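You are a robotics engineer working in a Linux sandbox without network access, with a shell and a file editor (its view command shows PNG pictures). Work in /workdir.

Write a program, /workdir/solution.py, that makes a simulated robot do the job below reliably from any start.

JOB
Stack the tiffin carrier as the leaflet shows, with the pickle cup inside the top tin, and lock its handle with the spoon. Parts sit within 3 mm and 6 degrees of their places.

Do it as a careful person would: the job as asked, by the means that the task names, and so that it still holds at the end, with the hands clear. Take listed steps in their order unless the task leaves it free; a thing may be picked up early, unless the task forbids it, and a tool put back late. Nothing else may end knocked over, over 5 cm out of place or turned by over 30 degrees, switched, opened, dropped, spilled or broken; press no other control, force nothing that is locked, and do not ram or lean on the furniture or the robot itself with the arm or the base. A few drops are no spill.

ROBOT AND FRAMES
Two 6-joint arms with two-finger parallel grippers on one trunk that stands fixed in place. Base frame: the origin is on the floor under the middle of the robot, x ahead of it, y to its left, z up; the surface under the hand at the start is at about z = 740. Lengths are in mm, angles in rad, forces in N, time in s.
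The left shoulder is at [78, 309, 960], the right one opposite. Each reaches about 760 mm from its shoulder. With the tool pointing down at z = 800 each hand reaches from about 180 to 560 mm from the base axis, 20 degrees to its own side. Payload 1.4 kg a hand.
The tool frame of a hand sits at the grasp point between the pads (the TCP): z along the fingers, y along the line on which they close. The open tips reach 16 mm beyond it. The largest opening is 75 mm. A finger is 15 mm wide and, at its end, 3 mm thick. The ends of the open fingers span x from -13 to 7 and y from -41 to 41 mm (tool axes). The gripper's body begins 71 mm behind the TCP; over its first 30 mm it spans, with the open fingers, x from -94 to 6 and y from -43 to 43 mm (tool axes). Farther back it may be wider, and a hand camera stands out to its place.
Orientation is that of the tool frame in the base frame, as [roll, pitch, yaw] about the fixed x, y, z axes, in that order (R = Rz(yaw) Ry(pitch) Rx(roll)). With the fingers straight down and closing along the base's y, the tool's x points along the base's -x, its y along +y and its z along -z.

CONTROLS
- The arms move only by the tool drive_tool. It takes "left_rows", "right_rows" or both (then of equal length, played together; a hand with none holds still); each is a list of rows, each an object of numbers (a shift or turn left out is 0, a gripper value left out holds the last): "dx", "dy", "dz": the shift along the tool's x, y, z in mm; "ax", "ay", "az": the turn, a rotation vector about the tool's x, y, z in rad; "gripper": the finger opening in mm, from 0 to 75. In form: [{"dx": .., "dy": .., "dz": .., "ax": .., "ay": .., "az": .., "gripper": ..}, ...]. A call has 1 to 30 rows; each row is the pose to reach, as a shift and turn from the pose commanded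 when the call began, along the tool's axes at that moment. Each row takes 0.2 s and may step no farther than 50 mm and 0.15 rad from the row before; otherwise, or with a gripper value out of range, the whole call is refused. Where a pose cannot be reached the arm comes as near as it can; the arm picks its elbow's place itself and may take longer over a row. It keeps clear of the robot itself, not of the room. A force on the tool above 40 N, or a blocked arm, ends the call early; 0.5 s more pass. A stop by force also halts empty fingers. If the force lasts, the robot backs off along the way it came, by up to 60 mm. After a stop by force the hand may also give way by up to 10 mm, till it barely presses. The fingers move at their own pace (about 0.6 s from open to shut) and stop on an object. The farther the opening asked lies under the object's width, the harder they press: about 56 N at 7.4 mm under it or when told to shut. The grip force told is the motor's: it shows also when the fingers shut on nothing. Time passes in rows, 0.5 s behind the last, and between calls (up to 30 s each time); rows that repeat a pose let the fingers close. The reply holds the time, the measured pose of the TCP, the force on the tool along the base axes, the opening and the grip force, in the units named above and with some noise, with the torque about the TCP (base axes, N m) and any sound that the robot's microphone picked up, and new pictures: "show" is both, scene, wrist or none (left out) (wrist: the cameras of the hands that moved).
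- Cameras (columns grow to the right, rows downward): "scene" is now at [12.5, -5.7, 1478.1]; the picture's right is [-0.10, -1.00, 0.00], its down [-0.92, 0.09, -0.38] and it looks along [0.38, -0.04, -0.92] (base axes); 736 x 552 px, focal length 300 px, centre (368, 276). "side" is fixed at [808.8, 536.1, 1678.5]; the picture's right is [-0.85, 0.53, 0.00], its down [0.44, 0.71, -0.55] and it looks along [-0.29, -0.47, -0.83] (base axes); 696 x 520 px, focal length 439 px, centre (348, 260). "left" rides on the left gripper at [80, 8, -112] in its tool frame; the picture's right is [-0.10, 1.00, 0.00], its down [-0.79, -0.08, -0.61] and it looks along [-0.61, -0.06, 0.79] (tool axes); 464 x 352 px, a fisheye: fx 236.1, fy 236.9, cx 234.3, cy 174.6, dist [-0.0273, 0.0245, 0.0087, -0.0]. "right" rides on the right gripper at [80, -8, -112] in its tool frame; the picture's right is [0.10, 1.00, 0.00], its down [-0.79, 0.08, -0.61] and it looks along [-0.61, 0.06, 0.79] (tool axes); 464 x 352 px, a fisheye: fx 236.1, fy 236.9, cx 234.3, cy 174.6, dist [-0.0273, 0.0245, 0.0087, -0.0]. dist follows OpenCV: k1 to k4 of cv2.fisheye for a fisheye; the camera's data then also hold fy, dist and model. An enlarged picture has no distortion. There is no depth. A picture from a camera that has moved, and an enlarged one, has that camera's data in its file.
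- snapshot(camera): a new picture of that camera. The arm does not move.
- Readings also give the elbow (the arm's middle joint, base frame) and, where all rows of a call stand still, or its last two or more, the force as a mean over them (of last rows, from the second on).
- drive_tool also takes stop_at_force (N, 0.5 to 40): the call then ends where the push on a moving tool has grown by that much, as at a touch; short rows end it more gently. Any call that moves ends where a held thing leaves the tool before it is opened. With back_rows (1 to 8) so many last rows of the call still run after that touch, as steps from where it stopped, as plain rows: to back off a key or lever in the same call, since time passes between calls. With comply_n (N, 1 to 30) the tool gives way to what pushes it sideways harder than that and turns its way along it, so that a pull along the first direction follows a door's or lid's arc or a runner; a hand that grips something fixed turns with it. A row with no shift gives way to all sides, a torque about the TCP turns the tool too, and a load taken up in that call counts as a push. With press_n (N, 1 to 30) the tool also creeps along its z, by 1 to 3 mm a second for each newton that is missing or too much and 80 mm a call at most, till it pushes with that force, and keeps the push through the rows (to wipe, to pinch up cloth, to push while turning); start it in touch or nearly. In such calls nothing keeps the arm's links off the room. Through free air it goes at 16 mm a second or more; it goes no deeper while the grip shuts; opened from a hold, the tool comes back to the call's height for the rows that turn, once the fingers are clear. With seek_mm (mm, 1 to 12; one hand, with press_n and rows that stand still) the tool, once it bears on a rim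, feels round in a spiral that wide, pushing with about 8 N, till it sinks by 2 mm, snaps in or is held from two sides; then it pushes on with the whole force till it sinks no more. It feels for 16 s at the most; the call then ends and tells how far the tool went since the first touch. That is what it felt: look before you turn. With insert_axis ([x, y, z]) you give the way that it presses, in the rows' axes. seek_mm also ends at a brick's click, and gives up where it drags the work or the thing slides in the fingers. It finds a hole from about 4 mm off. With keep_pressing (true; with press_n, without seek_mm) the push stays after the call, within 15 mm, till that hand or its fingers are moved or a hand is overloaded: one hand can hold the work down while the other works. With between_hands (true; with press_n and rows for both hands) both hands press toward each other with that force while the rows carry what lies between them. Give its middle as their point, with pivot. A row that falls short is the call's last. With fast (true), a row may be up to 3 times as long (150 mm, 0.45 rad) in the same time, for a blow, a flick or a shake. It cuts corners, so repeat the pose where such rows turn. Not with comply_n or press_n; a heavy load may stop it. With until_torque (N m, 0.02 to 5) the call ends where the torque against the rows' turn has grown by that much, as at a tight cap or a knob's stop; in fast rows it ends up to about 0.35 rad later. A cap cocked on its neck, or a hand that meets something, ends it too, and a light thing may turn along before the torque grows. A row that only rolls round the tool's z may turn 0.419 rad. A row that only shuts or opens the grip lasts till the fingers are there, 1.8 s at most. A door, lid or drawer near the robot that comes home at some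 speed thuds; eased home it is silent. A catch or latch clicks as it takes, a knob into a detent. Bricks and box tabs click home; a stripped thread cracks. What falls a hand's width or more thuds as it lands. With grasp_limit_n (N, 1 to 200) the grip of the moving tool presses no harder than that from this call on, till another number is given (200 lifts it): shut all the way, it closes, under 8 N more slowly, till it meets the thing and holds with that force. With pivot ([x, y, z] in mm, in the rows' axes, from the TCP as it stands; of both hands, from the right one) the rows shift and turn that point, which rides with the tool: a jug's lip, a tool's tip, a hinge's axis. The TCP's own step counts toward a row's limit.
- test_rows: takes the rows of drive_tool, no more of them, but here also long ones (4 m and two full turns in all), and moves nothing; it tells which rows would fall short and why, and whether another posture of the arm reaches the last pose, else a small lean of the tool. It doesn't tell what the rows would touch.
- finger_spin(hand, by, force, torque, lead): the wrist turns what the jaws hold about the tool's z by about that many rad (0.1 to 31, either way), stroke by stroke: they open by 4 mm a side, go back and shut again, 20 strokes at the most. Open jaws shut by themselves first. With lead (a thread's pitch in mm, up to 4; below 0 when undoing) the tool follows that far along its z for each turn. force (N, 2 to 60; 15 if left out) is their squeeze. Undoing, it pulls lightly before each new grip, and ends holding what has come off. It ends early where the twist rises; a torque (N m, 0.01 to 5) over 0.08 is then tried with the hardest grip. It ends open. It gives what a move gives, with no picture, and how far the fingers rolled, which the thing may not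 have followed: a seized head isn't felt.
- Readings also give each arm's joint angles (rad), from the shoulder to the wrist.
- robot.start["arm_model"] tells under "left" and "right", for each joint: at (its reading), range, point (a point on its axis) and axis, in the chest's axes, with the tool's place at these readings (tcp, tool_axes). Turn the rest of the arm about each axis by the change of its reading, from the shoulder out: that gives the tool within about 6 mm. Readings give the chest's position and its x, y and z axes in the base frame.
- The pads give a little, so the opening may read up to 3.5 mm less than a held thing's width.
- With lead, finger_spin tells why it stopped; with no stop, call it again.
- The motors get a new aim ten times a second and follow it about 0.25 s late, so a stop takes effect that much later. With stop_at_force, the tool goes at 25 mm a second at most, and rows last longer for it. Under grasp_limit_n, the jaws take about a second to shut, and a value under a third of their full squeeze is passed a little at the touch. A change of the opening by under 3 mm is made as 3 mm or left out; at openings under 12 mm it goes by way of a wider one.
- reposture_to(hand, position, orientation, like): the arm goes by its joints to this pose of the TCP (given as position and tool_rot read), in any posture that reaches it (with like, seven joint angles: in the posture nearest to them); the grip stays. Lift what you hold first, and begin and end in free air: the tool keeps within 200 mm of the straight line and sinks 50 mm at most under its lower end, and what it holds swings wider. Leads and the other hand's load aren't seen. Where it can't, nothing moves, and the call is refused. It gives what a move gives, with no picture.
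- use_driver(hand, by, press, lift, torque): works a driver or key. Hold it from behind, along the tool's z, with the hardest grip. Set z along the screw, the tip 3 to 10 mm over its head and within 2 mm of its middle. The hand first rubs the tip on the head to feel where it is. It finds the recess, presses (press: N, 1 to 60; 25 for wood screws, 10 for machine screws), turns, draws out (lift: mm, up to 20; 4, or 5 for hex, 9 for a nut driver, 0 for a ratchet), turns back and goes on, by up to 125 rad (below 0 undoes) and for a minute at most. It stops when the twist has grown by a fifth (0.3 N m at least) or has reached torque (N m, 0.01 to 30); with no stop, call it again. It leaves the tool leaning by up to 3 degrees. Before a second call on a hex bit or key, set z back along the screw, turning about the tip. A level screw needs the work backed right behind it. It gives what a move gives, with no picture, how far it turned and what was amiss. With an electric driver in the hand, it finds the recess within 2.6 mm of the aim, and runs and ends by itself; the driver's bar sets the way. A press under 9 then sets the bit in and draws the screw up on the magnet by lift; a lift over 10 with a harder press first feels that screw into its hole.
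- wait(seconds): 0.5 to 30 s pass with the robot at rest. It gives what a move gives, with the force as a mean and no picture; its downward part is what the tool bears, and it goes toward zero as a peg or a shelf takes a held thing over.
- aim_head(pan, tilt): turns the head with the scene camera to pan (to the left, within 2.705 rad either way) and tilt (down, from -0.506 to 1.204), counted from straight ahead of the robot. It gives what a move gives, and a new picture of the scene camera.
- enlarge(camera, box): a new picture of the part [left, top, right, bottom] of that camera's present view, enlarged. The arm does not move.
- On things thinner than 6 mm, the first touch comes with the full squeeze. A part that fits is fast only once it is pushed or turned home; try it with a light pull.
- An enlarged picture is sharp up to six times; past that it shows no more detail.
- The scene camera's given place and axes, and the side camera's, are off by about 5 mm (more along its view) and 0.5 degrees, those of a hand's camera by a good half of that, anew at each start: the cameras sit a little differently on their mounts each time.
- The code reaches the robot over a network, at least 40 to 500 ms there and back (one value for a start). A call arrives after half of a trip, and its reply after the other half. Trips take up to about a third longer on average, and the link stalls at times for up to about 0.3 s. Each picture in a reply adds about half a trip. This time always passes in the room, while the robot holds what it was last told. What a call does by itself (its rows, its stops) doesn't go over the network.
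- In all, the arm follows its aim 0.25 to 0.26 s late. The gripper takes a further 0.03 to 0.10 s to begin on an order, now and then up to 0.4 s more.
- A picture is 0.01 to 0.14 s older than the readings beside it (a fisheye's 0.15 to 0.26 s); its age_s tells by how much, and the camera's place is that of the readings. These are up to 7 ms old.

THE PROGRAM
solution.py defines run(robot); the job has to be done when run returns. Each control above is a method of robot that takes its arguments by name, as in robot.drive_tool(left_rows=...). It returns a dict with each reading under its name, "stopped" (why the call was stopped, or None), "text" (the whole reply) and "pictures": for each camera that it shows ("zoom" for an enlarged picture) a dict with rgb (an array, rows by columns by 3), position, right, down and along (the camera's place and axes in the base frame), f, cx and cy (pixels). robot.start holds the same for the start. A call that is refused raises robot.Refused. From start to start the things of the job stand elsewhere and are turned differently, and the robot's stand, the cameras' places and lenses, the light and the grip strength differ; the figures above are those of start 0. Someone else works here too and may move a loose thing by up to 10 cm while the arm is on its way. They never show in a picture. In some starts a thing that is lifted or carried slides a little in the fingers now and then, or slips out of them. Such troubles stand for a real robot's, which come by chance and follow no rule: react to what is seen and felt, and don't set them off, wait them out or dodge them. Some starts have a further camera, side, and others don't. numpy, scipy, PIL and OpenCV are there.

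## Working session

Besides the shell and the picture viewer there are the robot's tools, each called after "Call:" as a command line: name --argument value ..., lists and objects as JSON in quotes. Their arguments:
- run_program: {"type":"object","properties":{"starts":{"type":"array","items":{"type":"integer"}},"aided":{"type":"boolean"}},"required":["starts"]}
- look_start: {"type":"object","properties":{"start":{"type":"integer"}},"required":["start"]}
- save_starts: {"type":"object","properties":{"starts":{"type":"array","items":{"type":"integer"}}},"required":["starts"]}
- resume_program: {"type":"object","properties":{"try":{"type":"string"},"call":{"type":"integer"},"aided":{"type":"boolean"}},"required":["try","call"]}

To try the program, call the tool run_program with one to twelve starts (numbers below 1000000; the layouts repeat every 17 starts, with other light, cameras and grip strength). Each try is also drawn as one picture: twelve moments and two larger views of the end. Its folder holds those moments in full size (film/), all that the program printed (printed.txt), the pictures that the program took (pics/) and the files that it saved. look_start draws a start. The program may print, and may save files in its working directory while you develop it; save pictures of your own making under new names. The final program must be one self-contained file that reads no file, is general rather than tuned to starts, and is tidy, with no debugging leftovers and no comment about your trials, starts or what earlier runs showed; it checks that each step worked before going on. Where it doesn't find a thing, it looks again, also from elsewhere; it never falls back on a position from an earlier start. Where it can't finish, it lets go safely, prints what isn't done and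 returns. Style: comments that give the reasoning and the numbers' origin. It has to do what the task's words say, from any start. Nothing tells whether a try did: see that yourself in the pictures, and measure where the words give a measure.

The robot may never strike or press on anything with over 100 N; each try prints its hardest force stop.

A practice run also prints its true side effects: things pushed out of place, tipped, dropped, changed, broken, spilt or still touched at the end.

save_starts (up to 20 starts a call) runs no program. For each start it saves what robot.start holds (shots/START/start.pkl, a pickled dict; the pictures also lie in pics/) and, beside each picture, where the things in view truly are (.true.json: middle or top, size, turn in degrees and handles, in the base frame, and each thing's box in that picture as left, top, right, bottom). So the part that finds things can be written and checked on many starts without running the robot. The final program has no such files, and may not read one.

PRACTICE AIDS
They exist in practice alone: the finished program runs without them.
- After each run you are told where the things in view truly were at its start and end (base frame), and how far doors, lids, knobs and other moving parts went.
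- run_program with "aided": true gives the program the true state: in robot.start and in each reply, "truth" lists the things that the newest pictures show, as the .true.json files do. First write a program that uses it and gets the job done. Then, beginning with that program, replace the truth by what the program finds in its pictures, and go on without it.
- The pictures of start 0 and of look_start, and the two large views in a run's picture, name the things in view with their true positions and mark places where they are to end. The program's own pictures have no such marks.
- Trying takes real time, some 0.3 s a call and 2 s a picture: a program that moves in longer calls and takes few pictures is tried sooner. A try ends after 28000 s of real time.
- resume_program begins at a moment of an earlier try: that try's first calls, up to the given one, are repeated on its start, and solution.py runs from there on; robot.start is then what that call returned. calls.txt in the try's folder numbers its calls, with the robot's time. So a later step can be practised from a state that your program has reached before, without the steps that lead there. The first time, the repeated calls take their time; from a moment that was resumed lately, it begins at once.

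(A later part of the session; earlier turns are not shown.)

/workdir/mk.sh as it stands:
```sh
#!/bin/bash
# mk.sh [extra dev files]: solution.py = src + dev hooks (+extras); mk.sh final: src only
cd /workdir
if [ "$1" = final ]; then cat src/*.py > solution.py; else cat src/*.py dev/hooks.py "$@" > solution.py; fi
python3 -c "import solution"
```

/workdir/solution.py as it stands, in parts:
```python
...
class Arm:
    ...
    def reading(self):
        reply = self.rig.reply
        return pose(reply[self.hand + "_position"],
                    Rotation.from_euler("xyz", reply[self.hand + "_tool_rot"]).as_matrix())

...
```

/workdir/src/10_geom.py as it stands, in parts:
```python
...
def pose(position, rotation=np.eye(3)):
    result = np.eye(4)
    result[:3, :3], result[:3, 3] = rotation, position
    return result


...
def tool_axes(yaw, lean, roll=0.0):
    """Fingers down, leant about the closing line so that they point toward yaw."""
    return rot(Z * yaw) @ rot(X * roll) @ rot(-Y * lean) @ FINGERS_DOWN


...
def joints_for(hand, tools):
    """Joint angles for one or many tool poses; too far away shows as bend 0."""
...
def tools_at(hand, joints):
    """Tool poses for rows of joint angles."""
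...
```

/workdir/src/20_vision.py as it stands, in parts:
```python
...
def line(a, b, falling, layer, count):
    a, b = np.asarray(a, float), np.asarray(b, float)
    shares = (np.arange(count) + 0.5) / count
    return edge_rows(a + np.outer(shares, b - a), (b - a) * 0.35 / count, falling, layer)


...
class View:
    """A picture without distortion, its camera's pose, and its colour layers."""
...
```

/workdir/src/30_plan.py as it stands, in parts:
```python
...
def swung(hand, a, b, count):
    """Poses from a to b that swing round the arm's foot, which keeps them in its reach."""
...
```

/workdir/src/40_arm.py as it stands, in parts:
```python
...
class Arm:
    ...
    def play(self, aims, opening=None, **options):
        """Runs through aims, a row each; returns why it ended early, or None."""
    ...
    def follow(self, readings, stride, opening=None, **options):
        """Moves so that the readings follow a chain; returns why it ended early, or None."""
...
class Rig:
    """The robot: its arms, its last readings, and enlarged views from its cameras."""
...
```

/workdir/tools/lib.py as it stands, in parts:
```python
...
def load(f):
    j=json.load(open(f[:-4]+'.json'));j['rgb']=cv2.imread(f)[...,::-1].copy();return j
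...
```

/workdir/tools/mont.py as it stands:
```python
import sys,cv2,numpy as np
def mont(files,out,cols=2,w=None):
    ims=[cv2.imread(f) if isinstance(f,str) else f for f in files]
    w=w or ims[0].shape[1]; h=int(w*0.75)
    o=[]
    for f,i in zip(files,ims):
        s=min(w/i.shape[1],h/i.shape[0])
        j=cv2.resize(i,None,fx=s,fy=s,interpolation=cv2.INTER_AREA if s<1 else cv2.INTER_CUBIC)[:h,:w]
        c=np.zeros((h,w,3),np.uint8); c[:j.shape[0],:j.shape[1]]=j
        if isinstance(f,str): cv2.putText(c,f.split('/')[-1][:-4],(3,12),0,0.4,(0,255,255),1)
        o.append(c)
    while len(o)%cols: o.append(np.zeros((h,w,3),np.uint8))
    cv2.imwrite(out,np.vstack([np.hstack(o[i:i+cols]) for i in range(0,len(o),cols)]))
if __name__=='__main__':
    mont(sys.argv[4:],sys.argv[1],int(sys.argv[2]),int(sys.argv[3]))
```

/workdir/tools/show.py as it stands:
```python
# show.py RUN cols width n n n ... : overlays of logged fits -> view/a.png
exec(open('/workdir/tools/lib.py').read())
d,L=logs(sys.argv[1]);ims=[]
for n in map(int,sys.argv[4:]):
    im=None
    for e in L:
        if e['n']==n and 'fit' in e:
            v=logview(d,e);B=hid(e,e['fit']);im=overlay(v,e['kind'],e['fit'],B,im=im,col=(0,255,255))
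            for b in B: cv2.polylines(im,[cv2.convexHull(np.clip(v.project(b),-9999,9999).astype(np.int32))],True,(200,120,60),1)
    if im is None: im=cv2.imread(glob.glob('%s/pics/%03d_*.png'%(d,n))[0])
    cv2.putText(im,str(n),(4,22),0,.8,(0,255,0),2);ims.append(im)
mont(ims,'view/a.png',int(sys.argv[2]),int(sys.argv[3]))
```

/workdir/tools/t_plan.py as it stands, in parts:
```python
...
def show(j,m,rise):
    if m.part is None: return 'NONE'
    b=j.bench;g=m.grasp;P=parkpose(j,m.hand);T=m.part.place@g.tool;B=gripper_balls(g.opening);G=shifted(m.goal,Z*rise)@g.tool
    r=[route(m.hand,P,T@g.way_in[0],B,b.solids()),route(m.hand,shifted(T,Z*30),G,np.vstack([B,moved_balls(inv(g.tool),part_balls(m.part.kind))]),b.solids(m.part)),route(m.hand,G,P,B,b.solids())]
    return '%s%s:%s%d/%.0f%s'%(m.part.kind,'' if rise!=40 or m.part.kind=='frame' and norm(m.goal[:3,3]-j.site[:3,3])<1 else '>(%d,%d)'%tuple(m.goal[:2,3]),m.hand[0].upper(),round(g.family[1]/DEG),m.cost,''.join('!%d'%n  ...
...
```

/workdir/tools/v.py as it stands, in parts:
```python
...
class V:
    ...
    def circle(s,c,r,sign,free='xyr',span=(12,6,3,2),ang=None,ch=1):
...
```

```bash
cd /workdir && cat > exp/e9.py <<'EOF'
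def _run(robot):
    rig=Rig(robot);arm=rig.arms['right'];J=[]
    T=pose([380,-180,960],tool_axes(.6,.4));arm.follow(swung('right',arm.reading,T,20),40)
    q=joints_for('right',arm.aim);S=np.array([1,1,-1,1,1,1])
    u=np.r_[np.arange(0,60,1.5),np.arange(60,0,-1.5),np.arange(0,60,1.5)]/1000
    for a in u:
        arm.play(tools_at('right',q+a*S));J.append((q+a*S,joints_for('right',arm.reading),rig.reply['right_joint angles']))
    pickle.dump(J,open('J.pkl','wb'))
EOF
./mk.sh exp/e9.py; cat >> tools/lib.py <<'EOF'
def plot(series,w=600,h=450,title=''):
    im=np.full((h,w,3),255,np.uint8);A=np.vstack([np.c_[x,y] for x,y in series]);lo,hi=A.min(0),A.max(0);hi=hi+1e-9
    f=lambda p:(((p-lo)/(hi-lo)*[w-60,50-h])+[45,h-25]).astype(np.int32)
    for ax in(0,1):
        st=10**np.floor(np.log10((hi-lo)[ax]/2));st*=1 if (hi-lo)[ax]/st<10 else 2
        for g in np.arange(np.ceil(lo[ax]/st)*st,hi[ax],st):
            a,b=lo.copy(),hi.copy();a[ax]=b[ax]=g;cv2.line(im,f(a),f(b),(220,220,220));cv2.putText(im,'%g'%round(g,4),f(a)+([-8,15] if ax==0 else [-40,4]),0,.4,(0,0,0))
    for (x,y),c in zip(series,itertools.cycle([(200,0,0),(0,150,0),(0,0,220),(0,150,200),(150,0,150)])):
        P=f(np.c_[x,y]);cv2.polylines(im,[P],False,c,1,cv2.LINE_AA)
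        for p in P: cv2.circle(im,p,2,c,-1)
    cv2.putText(im,title,(60,16),0,.5,(0,0,0));return im
EOF
```

```text
(no output)
```

Call:
run_program --starts '[26]' --aided true

```text
start 26: the program ran to its end; ended at 113 s after 124 calls; force stops 0; side effects: none; picture: runs/013_start26/film.png
truly, at the start (base frame, mm): tiffin frame middle [399.0, 119.0, 829.0], turned -96.0 degrees; tiffin tin middle [462.0, 293.0, 764.0], turned -53.0 degrees; tin lid middle [234.0, 314.0, 750.0], turned 11.0 degrees; tiffin tin middle [645.0, 57.0, 764.0], turned -18.0 degrees; tin lid middle [341.0, -62.0, 750.0], turned -128.0 degrees; tiffin tin middle [416.0, 520.0, 764.0], turned -148.0 degrees; tin lid middle [633.0, -159.0, 750.0], turned 180.0 degrees; pickle cup middle [253.0, 439.0, 752.0], turned 28.0 degrees; carrying handle middle [281.0, 127.0, 763.0], turned -90.0 degrees; locking spoon middle [209.0, 99.0, 761.0], turned -94.0 degrees; spoon rest middle [210.0, 104.0, 752.0], turned -94.0 degrees; leaflet middle [686.0, 453.0, 873.0], turned -93.0 degrees
truly, at the end (base frame, mm): tiffin frame middle [399.0, 119.0, 829.0], turned -96.0 degrees; tiffin tin middle [462.0, 293.0, 764.0], turned -53.0 degrees; tin lid middle [234.0, 314.0, 750.0], turned 11.0 degrees; tiffin tin middle [645.0, 57.0, 764.0], turned -18.0 degrees; tin lid middle [341.0, -62.0, 750.0], turned -128.0 degrees; tiffin tin middle [416.0, 520.0, 764.0], turned -148.0 degrees; tin lid middle [633.0, -159.0, 750.0], turned 180.0 degrees; pickle cup middle [253.0, 439.0, 752.0], turned 28.0 degrees; carrying handle middle [281.0, 127.0, 763.0], turned -90.0 degrees; locking spoon middle [209.0, 99.0, 761.0], turned -94.0 degrees; spoon rest middle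 [210.0, 104.0, 752.0], turned -94.0 degrees; leaflet middle [686.0, 453.0, 873.0], turned -93.0 degrees
END calls 124 t=113 cpu 1
```

```bash
cd /workdir; python3 - <<'EOF'
exec(open('tools/lib.py').read())
J=pickle.load(open('runs/013_start26/J.pkl','rb'));A=np.array([j[0] for j in J])*1e3;Q=np.array([j[1] for j in J])*1e3
mont([plot([((Q-A[0])[s,j],(A-Q)[s,j]) for s in(slice(0,41),slice(40,81),slice(80,120))],title='J%d lead vs pos'%(j+1)) for j in range(6)],'view/a.png',3,520)
EOF
```

```text
(no output)
```

View /workdir/view/a.png

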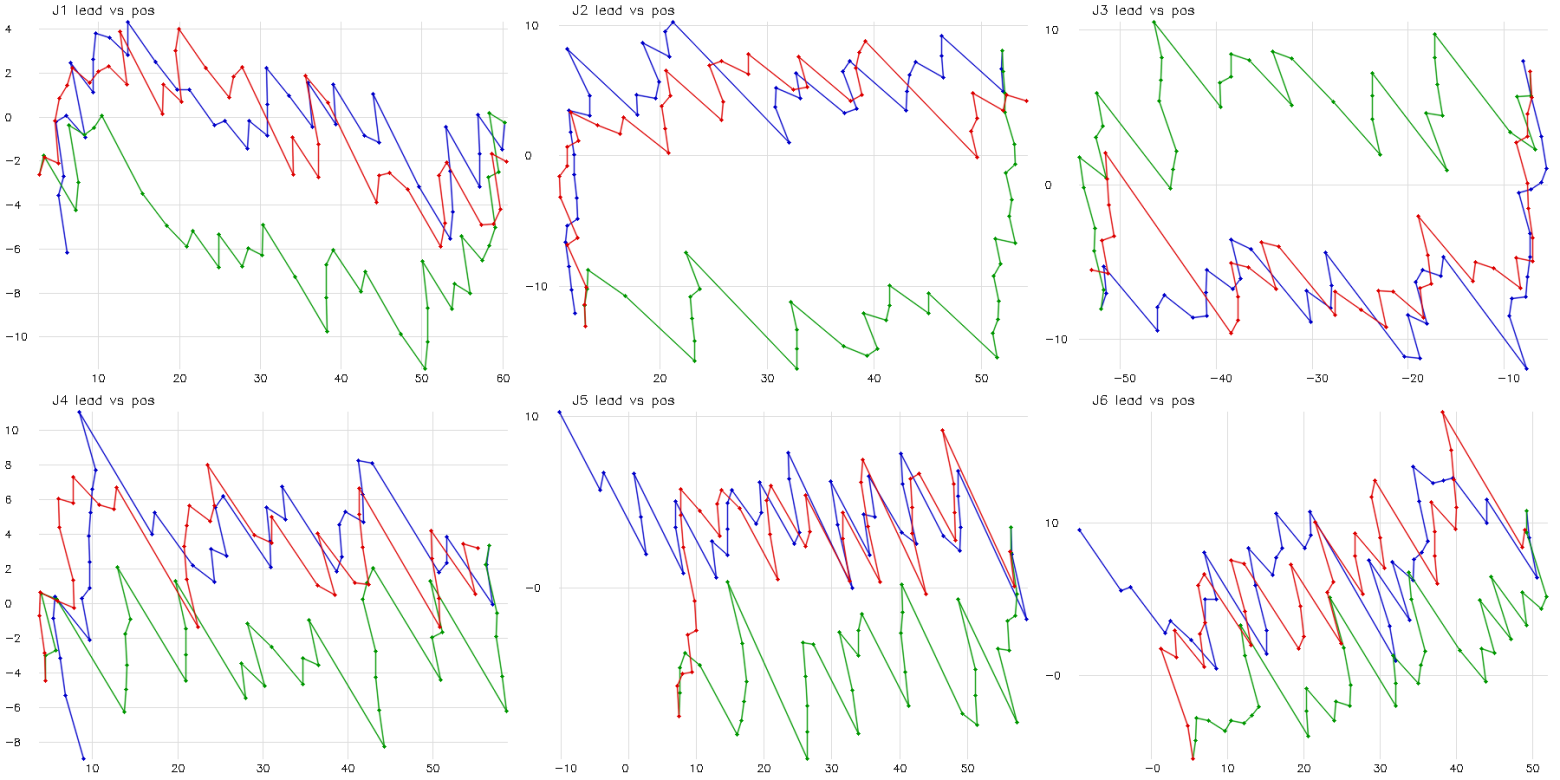

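```bash
cd /workdir
cat > exp/e10.py <<'EOF'
def _run(robot):
    rig=Rig(robot);arm=rig.arms['right'];R={};rng=np.random.default_rng(0)
    T=pose([380,-120,960],tool_axes(.6,.4));arm.follow(swung('right',arm.reading,T,20),40)
    q=joints_for('right',arm.aim);S=np.array([1,1,-1,1,1,1]);db=np.array([3.5,9,7,4,4,4])/1000
    rd=lambda:joints_for('right',arm.reading)
    go=lambda J:arm.play(tools_at('right',np.array(J)))
    pats={'old':np.r_[np.repeat([1.4,-1.2,1,-.8,.6],2),0],'old2':np.r_[np.repeat([2,-1.5,1.15,-.9,.7],2),0],
      's4':np.r_[np.geomspace(4,.8,10)*(-1.)**np.arange(10),0],'s2.5':np.r_[np.geomspace(2.5,.7,10)*(-1.)**np.arange(10),0],
      's2.5x6':np.r_[np.geomspace(2.5,.8,6)*(-1.)**np.arange(6),0],'s1.6':np.r_[np.geomspace(1.6,.6,8)*(-1.)**np.arange(8),0],'run':np.array([-2.5,-2.5,-.5,1])}
    for k,p in pats.items():
        for i in range(11):
            go([q+rng.choice([-1,1],6)*db*rng.uniform(1,3,6)])
            go(q+np.outer(p,db*S));R.setdefault(k,[]).append(np.r_[(rd()-q)*1000,arm.reading[:3,3]-T[:3,3]])
        print(k,'mean',np.mean(R[k],0)[:6],'sd',np.std(R[k],0)[:6],np.std(R[k],0)[6:].round(2).tolist())
    for a in (1.2,1.6,2,2.5,3,4):
        o=[]
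        for s in (1,-1):
            go(q+np.outer(pats['s4'],db*S));q0=rd();go([q+s*a*db*S,q]);o.append((rd()-q0)*1000*S*s)
        print('pulse',a,*o)
EOF
./mk.sh exp/e10.py
```

```text
(no output)
```

Call:
run_program --starts '[26,20]' --aided true

```text
start 26: the program ran to its end; ended at 318 s after 182 calls; force stops 0; side effects: none; picture: runs/014_start26/film.png
truly, at the start (base frame, mm): tiffin frame middle [399.0, 119.0, 829.0], turned -96.0 degrees; tiffin tin middle [462.0, 293.0, 764.0], turned -53.0 degrees; tin lid middle [234.0, 314.0, 750.0], turned 11.0 degrees; tiffin tin middle [645.0, 57.0, 764.0], turned -18.0 degrees; tin lid middle [341.0, -62.0, 750.0], turned -128.0 degrees; tiffin tin middle [416.0, 520.0, 764.0], turned -148.0 degrees; tin lid middle [633.0, -159.0, 750.0], turned 180.0 degrees; pickle cup middle [253.0, 439.0, 752.0], turned 28.0 degrees; carrying handle middle [281.0, 127.0, 763.0], turned -90.0 degrees; locking spoon middle [209.0, 99.0, 761.0], turned -94.0 degrees; spoon rest middle [210.0, 104.0, 752.0], turned -94.0 degrees; leaflet middle [686.0, 453.0, 873.0], turned -93.0 degrees
truly, at the end (base frame, mm): tiffin frame middle [399.0, 119.0, 829.0], turned -96.0 degrees; tiffin tin middle [462.0, 293.0, 764.0], turned -53.0 degrees; tin lid middle [234.0, 314.0, 750.0], turned 11.0 degrees; tiffin tin middle [645.0, 57.0, 764.0], turned -18.0 degrees; tin lid middle [341.0, -62.0, 750.0], turned -128.0 degrees; tiffin tin middle [416.0, 520.0, 764.0], turned -148.0 degrees; tin lid middle [633.0, -159.0, 750.0], turned 180.0 degrees; pickle cup middle [253.0, 439.0, 752.0], turned 28.0 degrees; carrying handle middle [281.0, 127.0, 763.0], turned -90.0 degrees; locking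 spoon middle [209.0, 99.0, 761.0], turned -94.0 degrees; spoon rest middle [210.0, 104.0, 752.0], turned -94.0 degrees; leaflet middle [686.0, 453.0, 873.0], turned -93.0 degrees
old mean [-0.9  4.1 -1.3  0.7  1.8  1.4] sd [1.8 4.2 5.5 3.5 2.6 2.5] [0.81, 0.69, 0.82]
old2 mean [ 0.7  2.1 -1.4  1.9  0.3 -0.3] sd [1.9 2.4 2.  1.7 1.9 2.1] [0.5, 0.59, 0.63]
s4 mean [ 0.8  0.8  3.  -2.   0.1 -1.6] sd [1.8 3.  3.5 2.4 1.9 1.4] [0.55, 0.61, 0.83]
s2.5 mean [ 1.5  2.4  0.8 -1.7  0.1 -2. ] sd [1.1 2.1 2.3 2.8 2.3 1.3] [0.56, 0.4, 0.81]
s2.5x6 mean [ 2.2  2.6  1.8 -1.5 -0.5 -3.1] sd [1.3 2.4 1.7 2.2 1.4 1.4] [0.78, 0.42, 0.87]
s1.6 mean [ 2.2  3.3  0.6 -0.5 -0.1 -2.8] sd [1.2 3.9 2.7 1.4 1.9 1.2] [0.67, 0.43, 1.76]
run mean [ 2.6  1.5  2.2 -0.2 -1.9 -0.9] sd [1.9 4.7 6.8 3.8 1.9 3.1] [1.02, 0.77, 0.74]
pulse 1.2 [-0.3 -0.2 -0.2 -0.   0.1  0.2] [ 0.4 -0.1 -0.5 -0.4 -0.2 -0.4]
pulse 1.6 [-0.9 -0.1  0.3  0.3 -0.9  2.6] [-1.5  0.7  2.  -0.6  1.2 -2.4]
pulse 2 [0.1 4.9 5.7 2.9 0.2 0.9] [-0.3  3.2  0.6 -0.7 -1.3  2.2]
pulse 2.5 [-3.5 -1.3 -5.2 -2.1  9.   2.3] [-0.9  6.2  8.8  4.9  2.5  6.4]
pulse 3 [ 2.7  5.2  3.2  1.2  3.1 -1.4] [ 1.4  0.8 -4.5 -5.9  3.9  6.1]
pulse 4 [ 0.8  1.2 -6.3 -6.   5.5  3.9] [-1.5 14.  10.6  5.8  2.2 -0.1]
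END calls 182 t=318 cpu 1

start 20: the program ran to its end; ended at 306 s after 182 calls; force stops 0; side effects: none; picture: runs/014_start20/film.png
truly, at the start (base frame, mm): tiffin frame middle [517.0, 80.0, 829.0], turned 7.0 degrees; tiffin tin middle [523.0, 293.0, 764.0], turned -115.0 degrees; tin lid middle [345.0, 227.0, 750.0], turned 165.0 degrees; tiffin tin middle [655.0, -92.0, 764.0], turned 170.0 degrees; tin lid middle [423.0, -92.0, 750.0], turned 45.0 degrees; tiffin tin middle [466.0, 494.0, 764.0], turned 69.0 degrees; tin lid middle [422.0, -283.0, 750.0], turned 75.0 degrees; pickle cup middle [293.0, 452.0, 752.0], turned -162.0 degrees; carrying handle middle [335.0, 70.0, 763.0], turned -90.0 degrees; locking spoon middle [244.0, 38.0, 761.0], turned -95.0 degrees; spoon rest middle [245.0, 43.0, 752.0], turned -95.0 degrees
truly, at the end (base frame, mm): tiffin frame middle [517.0, 80.0, 829.0], turned 7.0 degrees; tiffin tin middle [523.0, 293.0, 764.0], turned -115.0 degrees; tin lid middle [345.0, 227.0, 750.0], turned 165.0 degrees; tiffin tin middle [655.0, -92.0, 764.0], turned 170.0 degrees; tin lid middle [423.0, -92.0, 750.0], turned 45.0 degrees; tiffin tin middle [466.0, 494.0, 764.0], turned 69.0 degrees; tin lid middle [422.0, -283.0, 750.0], turned 75.0 degrees; pickle cup middle [293.0, 452.0, 752.0], turned -162.0 degrees; carrying handle middle [335.0, 70.0, 763.0], turned -90.0 degrees; locking spoon middle [244.0, 38.0, 761.0], turned -95.0 degrees; spoon rest middle [245.0, 43.0, 752.0], turned -95.0 degrees
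old mean [-0.4  2.5 -0.4  1.5  1.6  1.9] sd [1.1 1.5 2.4 1.8 2.8 2.3] [0.31, 0.33, 0.6]
old2 mean [-0.8  2.6 -1.2  2.6  0.9  1.1] sd [1.2 2.  2.2 1.9 2.7 2.2] [0.51, 0.46, 0.48]
s4 mean [ 1.3  1.8  1.1  0.8 -1.8 -1.6] sd [1.2 1.6 2.9 2.5 1.9 1.7] [0.56, 0.36, 0.52]
s2.5 mean [ 2.2  3.8  0.3  1.  -1.8 -2.3] sd [1.6 1.7 2.1 1.8 0.9 1.7] [0.34, 0.71, 0.48]
s2.5x6 mean [ 2.4  2.8  3.4 -0.5 -1.4 -2.4] sd [0.9 2.4 2.9 2.2 1.6 0.9] [0.44, 0.5, 1.03]
s1.6 mean [ 1.8  3.1  2.5 -1.6 -0.5 -2.4] sd [1.3 3.6 3.1 2.3 2.1 1.9] [0.45, 0.58, 1.74]
run mean [ 2.9 -0.9  2.7  0.5 -2.8 -1.6] sd [1.3 3.8 5.3 3.5 2.6 2. ] [0.74, 0.76, 0.61]
pulse 1.2 [-1.7 -0.7 -0.6 -0.9 -0.3  4.3] [ 0.2  2.8  3.1  3.5  1.7 -0.1]
pulse 1.6 [ 2.   3.3  2.7  3.3 -0.7 -0.7] [-2.7  2.4  2.3  3.2  3.2  0.8]
pulse 2 [-2.1  3.6  2.5 -1.7  5.1  4.7] [-0.4  4.1  2.1  4.3  2.8 -1.2]
pulse 2.5 [ 0.   6.8  4.8 -0.   0.2  1. ] [ 0.8  2.3  3.7  4.5  0.6 -0.6]
pulse 3 [2.2 7.4 5.3 3.  0.6 2.8] [ 1.6 10.7 11.3  6.6 -0.8  4.3]
pulse 4 [ 2.1 13.7 11.1  6.6  1.1  4.8] [ 0.1 10.7  2.8 -0.2  7.3  4.8]
END calls 182 t=306 cpu 1
```

```bash
cd /workdir; python3 tools/show.py 011 4 480 416 418 420 137 37 154 176 198; grep -A7 '^TAKE' runs/011_start12/printed.txt | sed -n '/TAKE 199/,$p' | grep -v examine | head -24 | cut -c1-150
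```

```text
TAKE 199 t=329 tin right [625.4  38.4 740. ] -> [357.3   0.4 789.5] lean 50 cost 4.6 (np.float64(1.7453292519943295), 1)
  201 sight_part  tin    sh 0.98/0.98 at [620.2  32.8 733.2] tilt 0.9 yaw 21 d [-5.2 -5.5 -6.8] r [-0.5  0.7  4. ] F [-6 -4  1]
  203 sight_part  tin    sh 0.83/0.80 at [627.5  36.6 742.1] tilt 0.4 yaw 18 d [ 2.  -1.7  2. ] r [ 0.2 -0.3  0.6] F [ 2  2 -1]
  205 sight_part  tin    sh 0.83/0.80 at [624.8  38.9 739.8] tilt 0.1 yaw 18 d [-0.7  0.5 -0.2] r [0.  0.  0.3] F [-3 -1  0]
  207 sight_part  tin    sh 0.85/0.82 at [625.6  38.4 739.8] tilt 0.1 yaw 17 d [ 0.1  0.1 -0.3] r [-0.  -0.1 -0.1] F [-1 -1 -1]
  209 sight_part  tin    sh 0.68/0.60 at [621.9  34.6 740.5] tilt 0.2 yaw 20 d [-3.6 -3.8  0.4] r [-0.   0.2  2.4] F [ 0 -1  1]
  211 sight_part  tin    sh 0.58/0.48 at [621.9  36.2 740.6] tilt 0.2 yaw 20 d [-3.5 -2.1  0.5] r [0.2 0.1 2.4] F [ 6  3 -1]
  213 sight_part  tin    sh 0.42/0.34 at [620.8  28.3 740. ] tilt 0.8 yaw 26 d [ -4.6 -10.1  -0. ] r [-0.5 -0.5  8.7] F [-1  1  0]
--
TAKE 226 t=383 tin right [625.4  36.5 740. ] -> [357.4   0.4 789.5] lean 50 cost 4.5 (np.float64(1.7453292519943295), 1)
  228 sight_part  tin    sh 0.98/0.98 at [620.5  30.4 733.5] tilt 0.9 yaw 20 d [-4.8 -6.1 -6.5] r [-0.6  0.6  3.8] F [2 0 0]
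  230 sight_part  tin    sh 0.86/0.83 at [626.4  35.4 741.4] tilt 0.2 yaw 17 d [ 1.1 -1.1  1.3] r [ 0.2 -0.1  0.7] F [1 1 1]
  232 sight_part  tin    sh 0.81/0.79 at [625.7  36.3 740.2] tilt 0.1 yaw 17 d [ 0.3 -0.2  0.2] r [0.1 0.  0.2] F [0 0 0]
  234 sight_part  tin    sh 0.87/0.87 at [624.8  37.7 739.7] tilt 0.2 yaw 16 d [-0.6  1.2 -0.3] r [ 0.  -0.2 -0. ] F [-3 -2  0]
  236 sight_part  tin    sh 0.78/0.74 at [625.2  36.6 740.4] tilt 0.1 yaw 17 d [-0.2  0.   0.4] r [0.1 0.1 0.4] F [-3 -1  0]
Trying again: the fingers don't get round the tin
--
TAKE 249 t=422 tin right [625.4  36.5 740. ] -> [357.4   0.4 789.5] lean 50 cost 4.5 (np.float64(1.7453292519943295), 1)
  251 sight_part  tin    sh 0.98/0.98 at [620.8  30.1 734. ] tilt 0.9 yaw 20 d [-4.6 -6.4 -6. ] r [-0.7  0.6  3.8] F [ 2  0 -1]
  253 sight_part  tin    sh 0.84/0.81 at [625.9  36.6 741.2] tilt 0.4 yaw 17 d [0.6 0.  1.2] r [ 0.3 -0.2  0.9] F [ 3  2 -1]
  255 sight_part  tin    sh 0.87/0.86 at [625.7  35.9 739.7] tilt 0.1 yaw 16 d [ 0.3 -0.6 -0.3] r [ 0.  -0.1 -0. ] F [1 0 0]
  257 sight_part  tin    sh 0.52/0.44 at [616.   31.9 740.5] tilt 0.3 yaw 22 d [-9.4 -4.6  0.4] r [0.1 0.3 5.9] F [-2 -2 -1]
Trying again: the tin isn't where it was
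--Traceback (most recent call last):
  File "/workdir/tools/show.py", line 8, in <module>
    v=logview(d,e);B=hid(e,e['fit']);im=overlay(v,e['kind'],e['fit'],B,im=im,col=(0,255,255))
  File "<string>", line 51, in logview
  File "<string>", line 8, in load
FileNotFoundError: [Errno 2] No such file or directory: 'runs/011_start12/pics/416_zoom.json'
```

View /workdir/view/a.png

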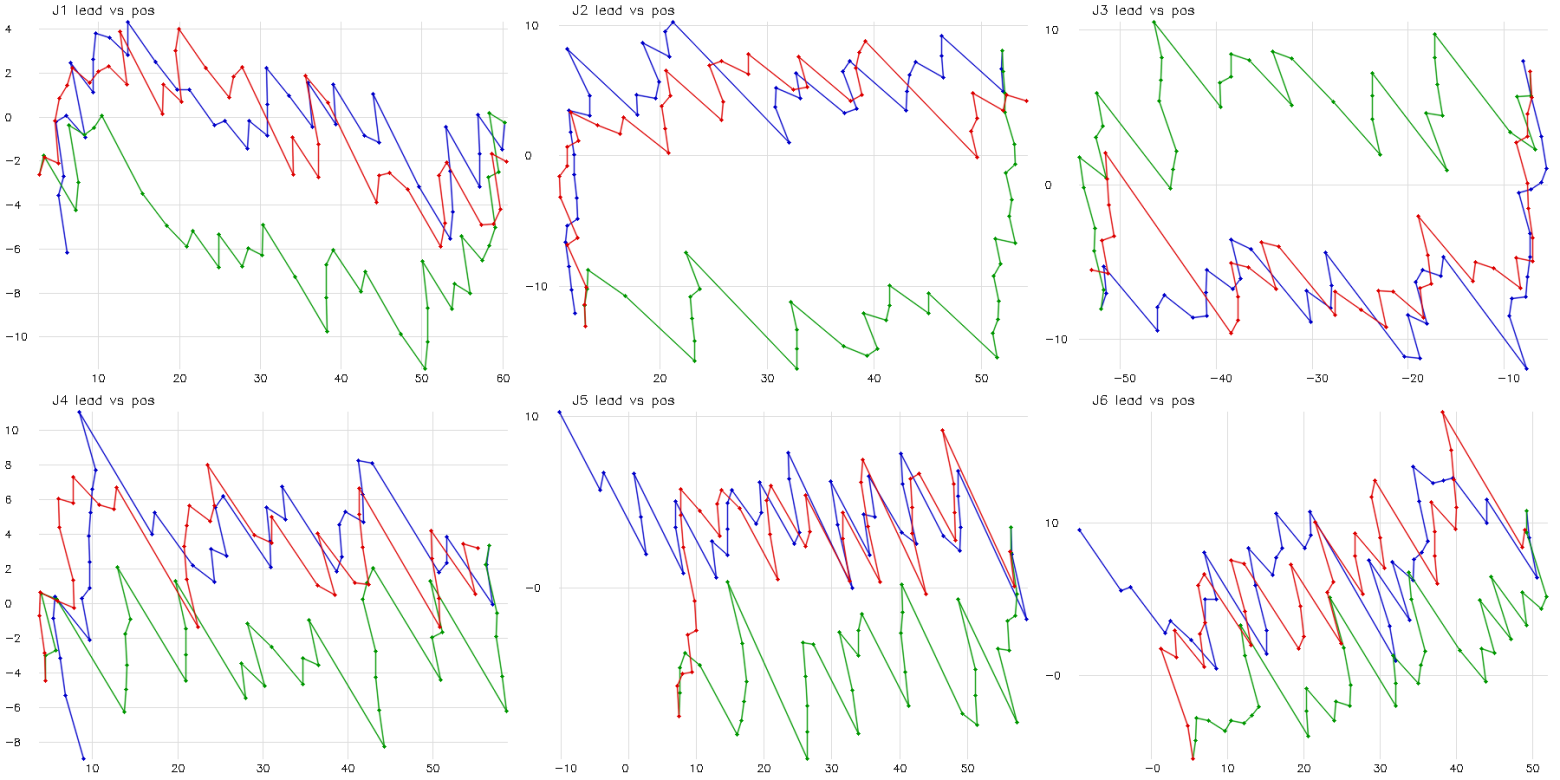

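```bash
cd /workdir && ls runs/011_start12/pics/*.png | wc -l; ls runs/011_start12/pics/*.png | tail -3; du -sh runs; df -h . | tail -1; python3 tools/show.py 011 4 480 207 209 213 137 37 154 176 198
```

```text
300
runs/011_start12/pics/471_zoom.png
runs/011_start12/pics/472_zoom.png
runs/011_start12/pics/473_zoom.png
404M	runs
/dev/vda        252G  2.0G   80G   3% /Traceback (most recent call last):
  File "/workdir/tools/show.py", line 8, in <module>
    v=logview(d,e);B=hid(e,e['fit']);im=overlay(v,e['kind'],e['fit'],B,im=im,col=(0,255,255))
  File "<string>", line 51, in logview
  File "<string>", line 8, in load
FileNotFoundError: [Errno 2] No such file or directory: 'runs/011_start12/pics/207_zoom.json'
```

```bash
cd /workdir; ls runs/011_start12/pics/*.png | sed 's/.*\///;s/.png//' | head -50 | tr '\n' ' '; head -16 runs/011_start12/calls.txt | cut -c1-120; cat runs/011_start12/pics/473_zoom.json; ls runs/011_start12/pics/*zoom.png | wc -l;  grep -c enlarge runs/011_start12/calls.txt
```

```text
000_left 000_right 000_scene 000_side 001_scene 002_left 003_right 004_scene 007_zoom 012_zoom 015_scene 016_zoom 017_zoom 018_zoom 019_zoom 020_zoom 021_zoom 022_zoom 023_zoom 024_zoom 026_zoom 027_zoom 028_zoom 029_zoom 030_zoom 031_zoom 032_zoom 036_zoom 038_zoom 041_zoom 044_zoom 047_zoom 050_zoom 053_zoom 054_zoom 057_zoom 059_zoom 066_scene 067_zoom 068_zoom 069_zoom 073_zoom 078_scene 079_zoom 080_zoom 081_zoom 082_zoom 083_zoom 084_zoom 085_zoom 1 0.2 s snapshot
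2 0.6 s snapshot
3 0.9 s snapshot
4 1.4 s snapshot
5 3.5 s drive_tool
6 5.5 s drive_tool
7 5.7 s enlarge
8 9.2 s drive_tool
9 11.4 s drive_tool
10 13.4 s drive_tool
11 13.6 s enlarge
12 17.3 s drive_tool
13 17.6 s snapshot
14 18.1 s enlarge
15 18.8 s enlarge
16 19.4 s enlarge
{"position": [14.3, 22.7, 1482.8], "right": [0.3516, -0.9361, 0.0], "down": [-0.8356, -0.3139, -0.4508], "along": [0.422, 0.1585, -0.8926], "f": 2244.5, "cx": 615.9, "cy": -94.2, "age_s": 0.083}275
275
```

```bash
cd /workdir && cat >> tools/lib.py <<'EOF'
def picfile(d,n):
    C=[l.split() for l in open(d+'/calls.txt')];C=[int(c[0]) for c in C if c[3] in('enlarge','snapshot','aim_head')]
    F=sorted((f for f in glob.glob(d+'/pics/*.png') if '/000_' not in f),key=lambda f:int(f.split('/')[-1].split('_')[0]));return F[C.index(n)]
def logview(d,e): return View(load(picfile(d,e['n'])),e['cam'])
EOF
sed -i "s#cv2.imread(glob.glob('%s/pics/%03d_\*.png'%(d,n))\[0\])#cv2.imread(picfile(d,n))#" tools/show.py; python3 tools/show.py 011 4 480 207 209 213 137 37 154 176 198
```

```text
(no output)
```

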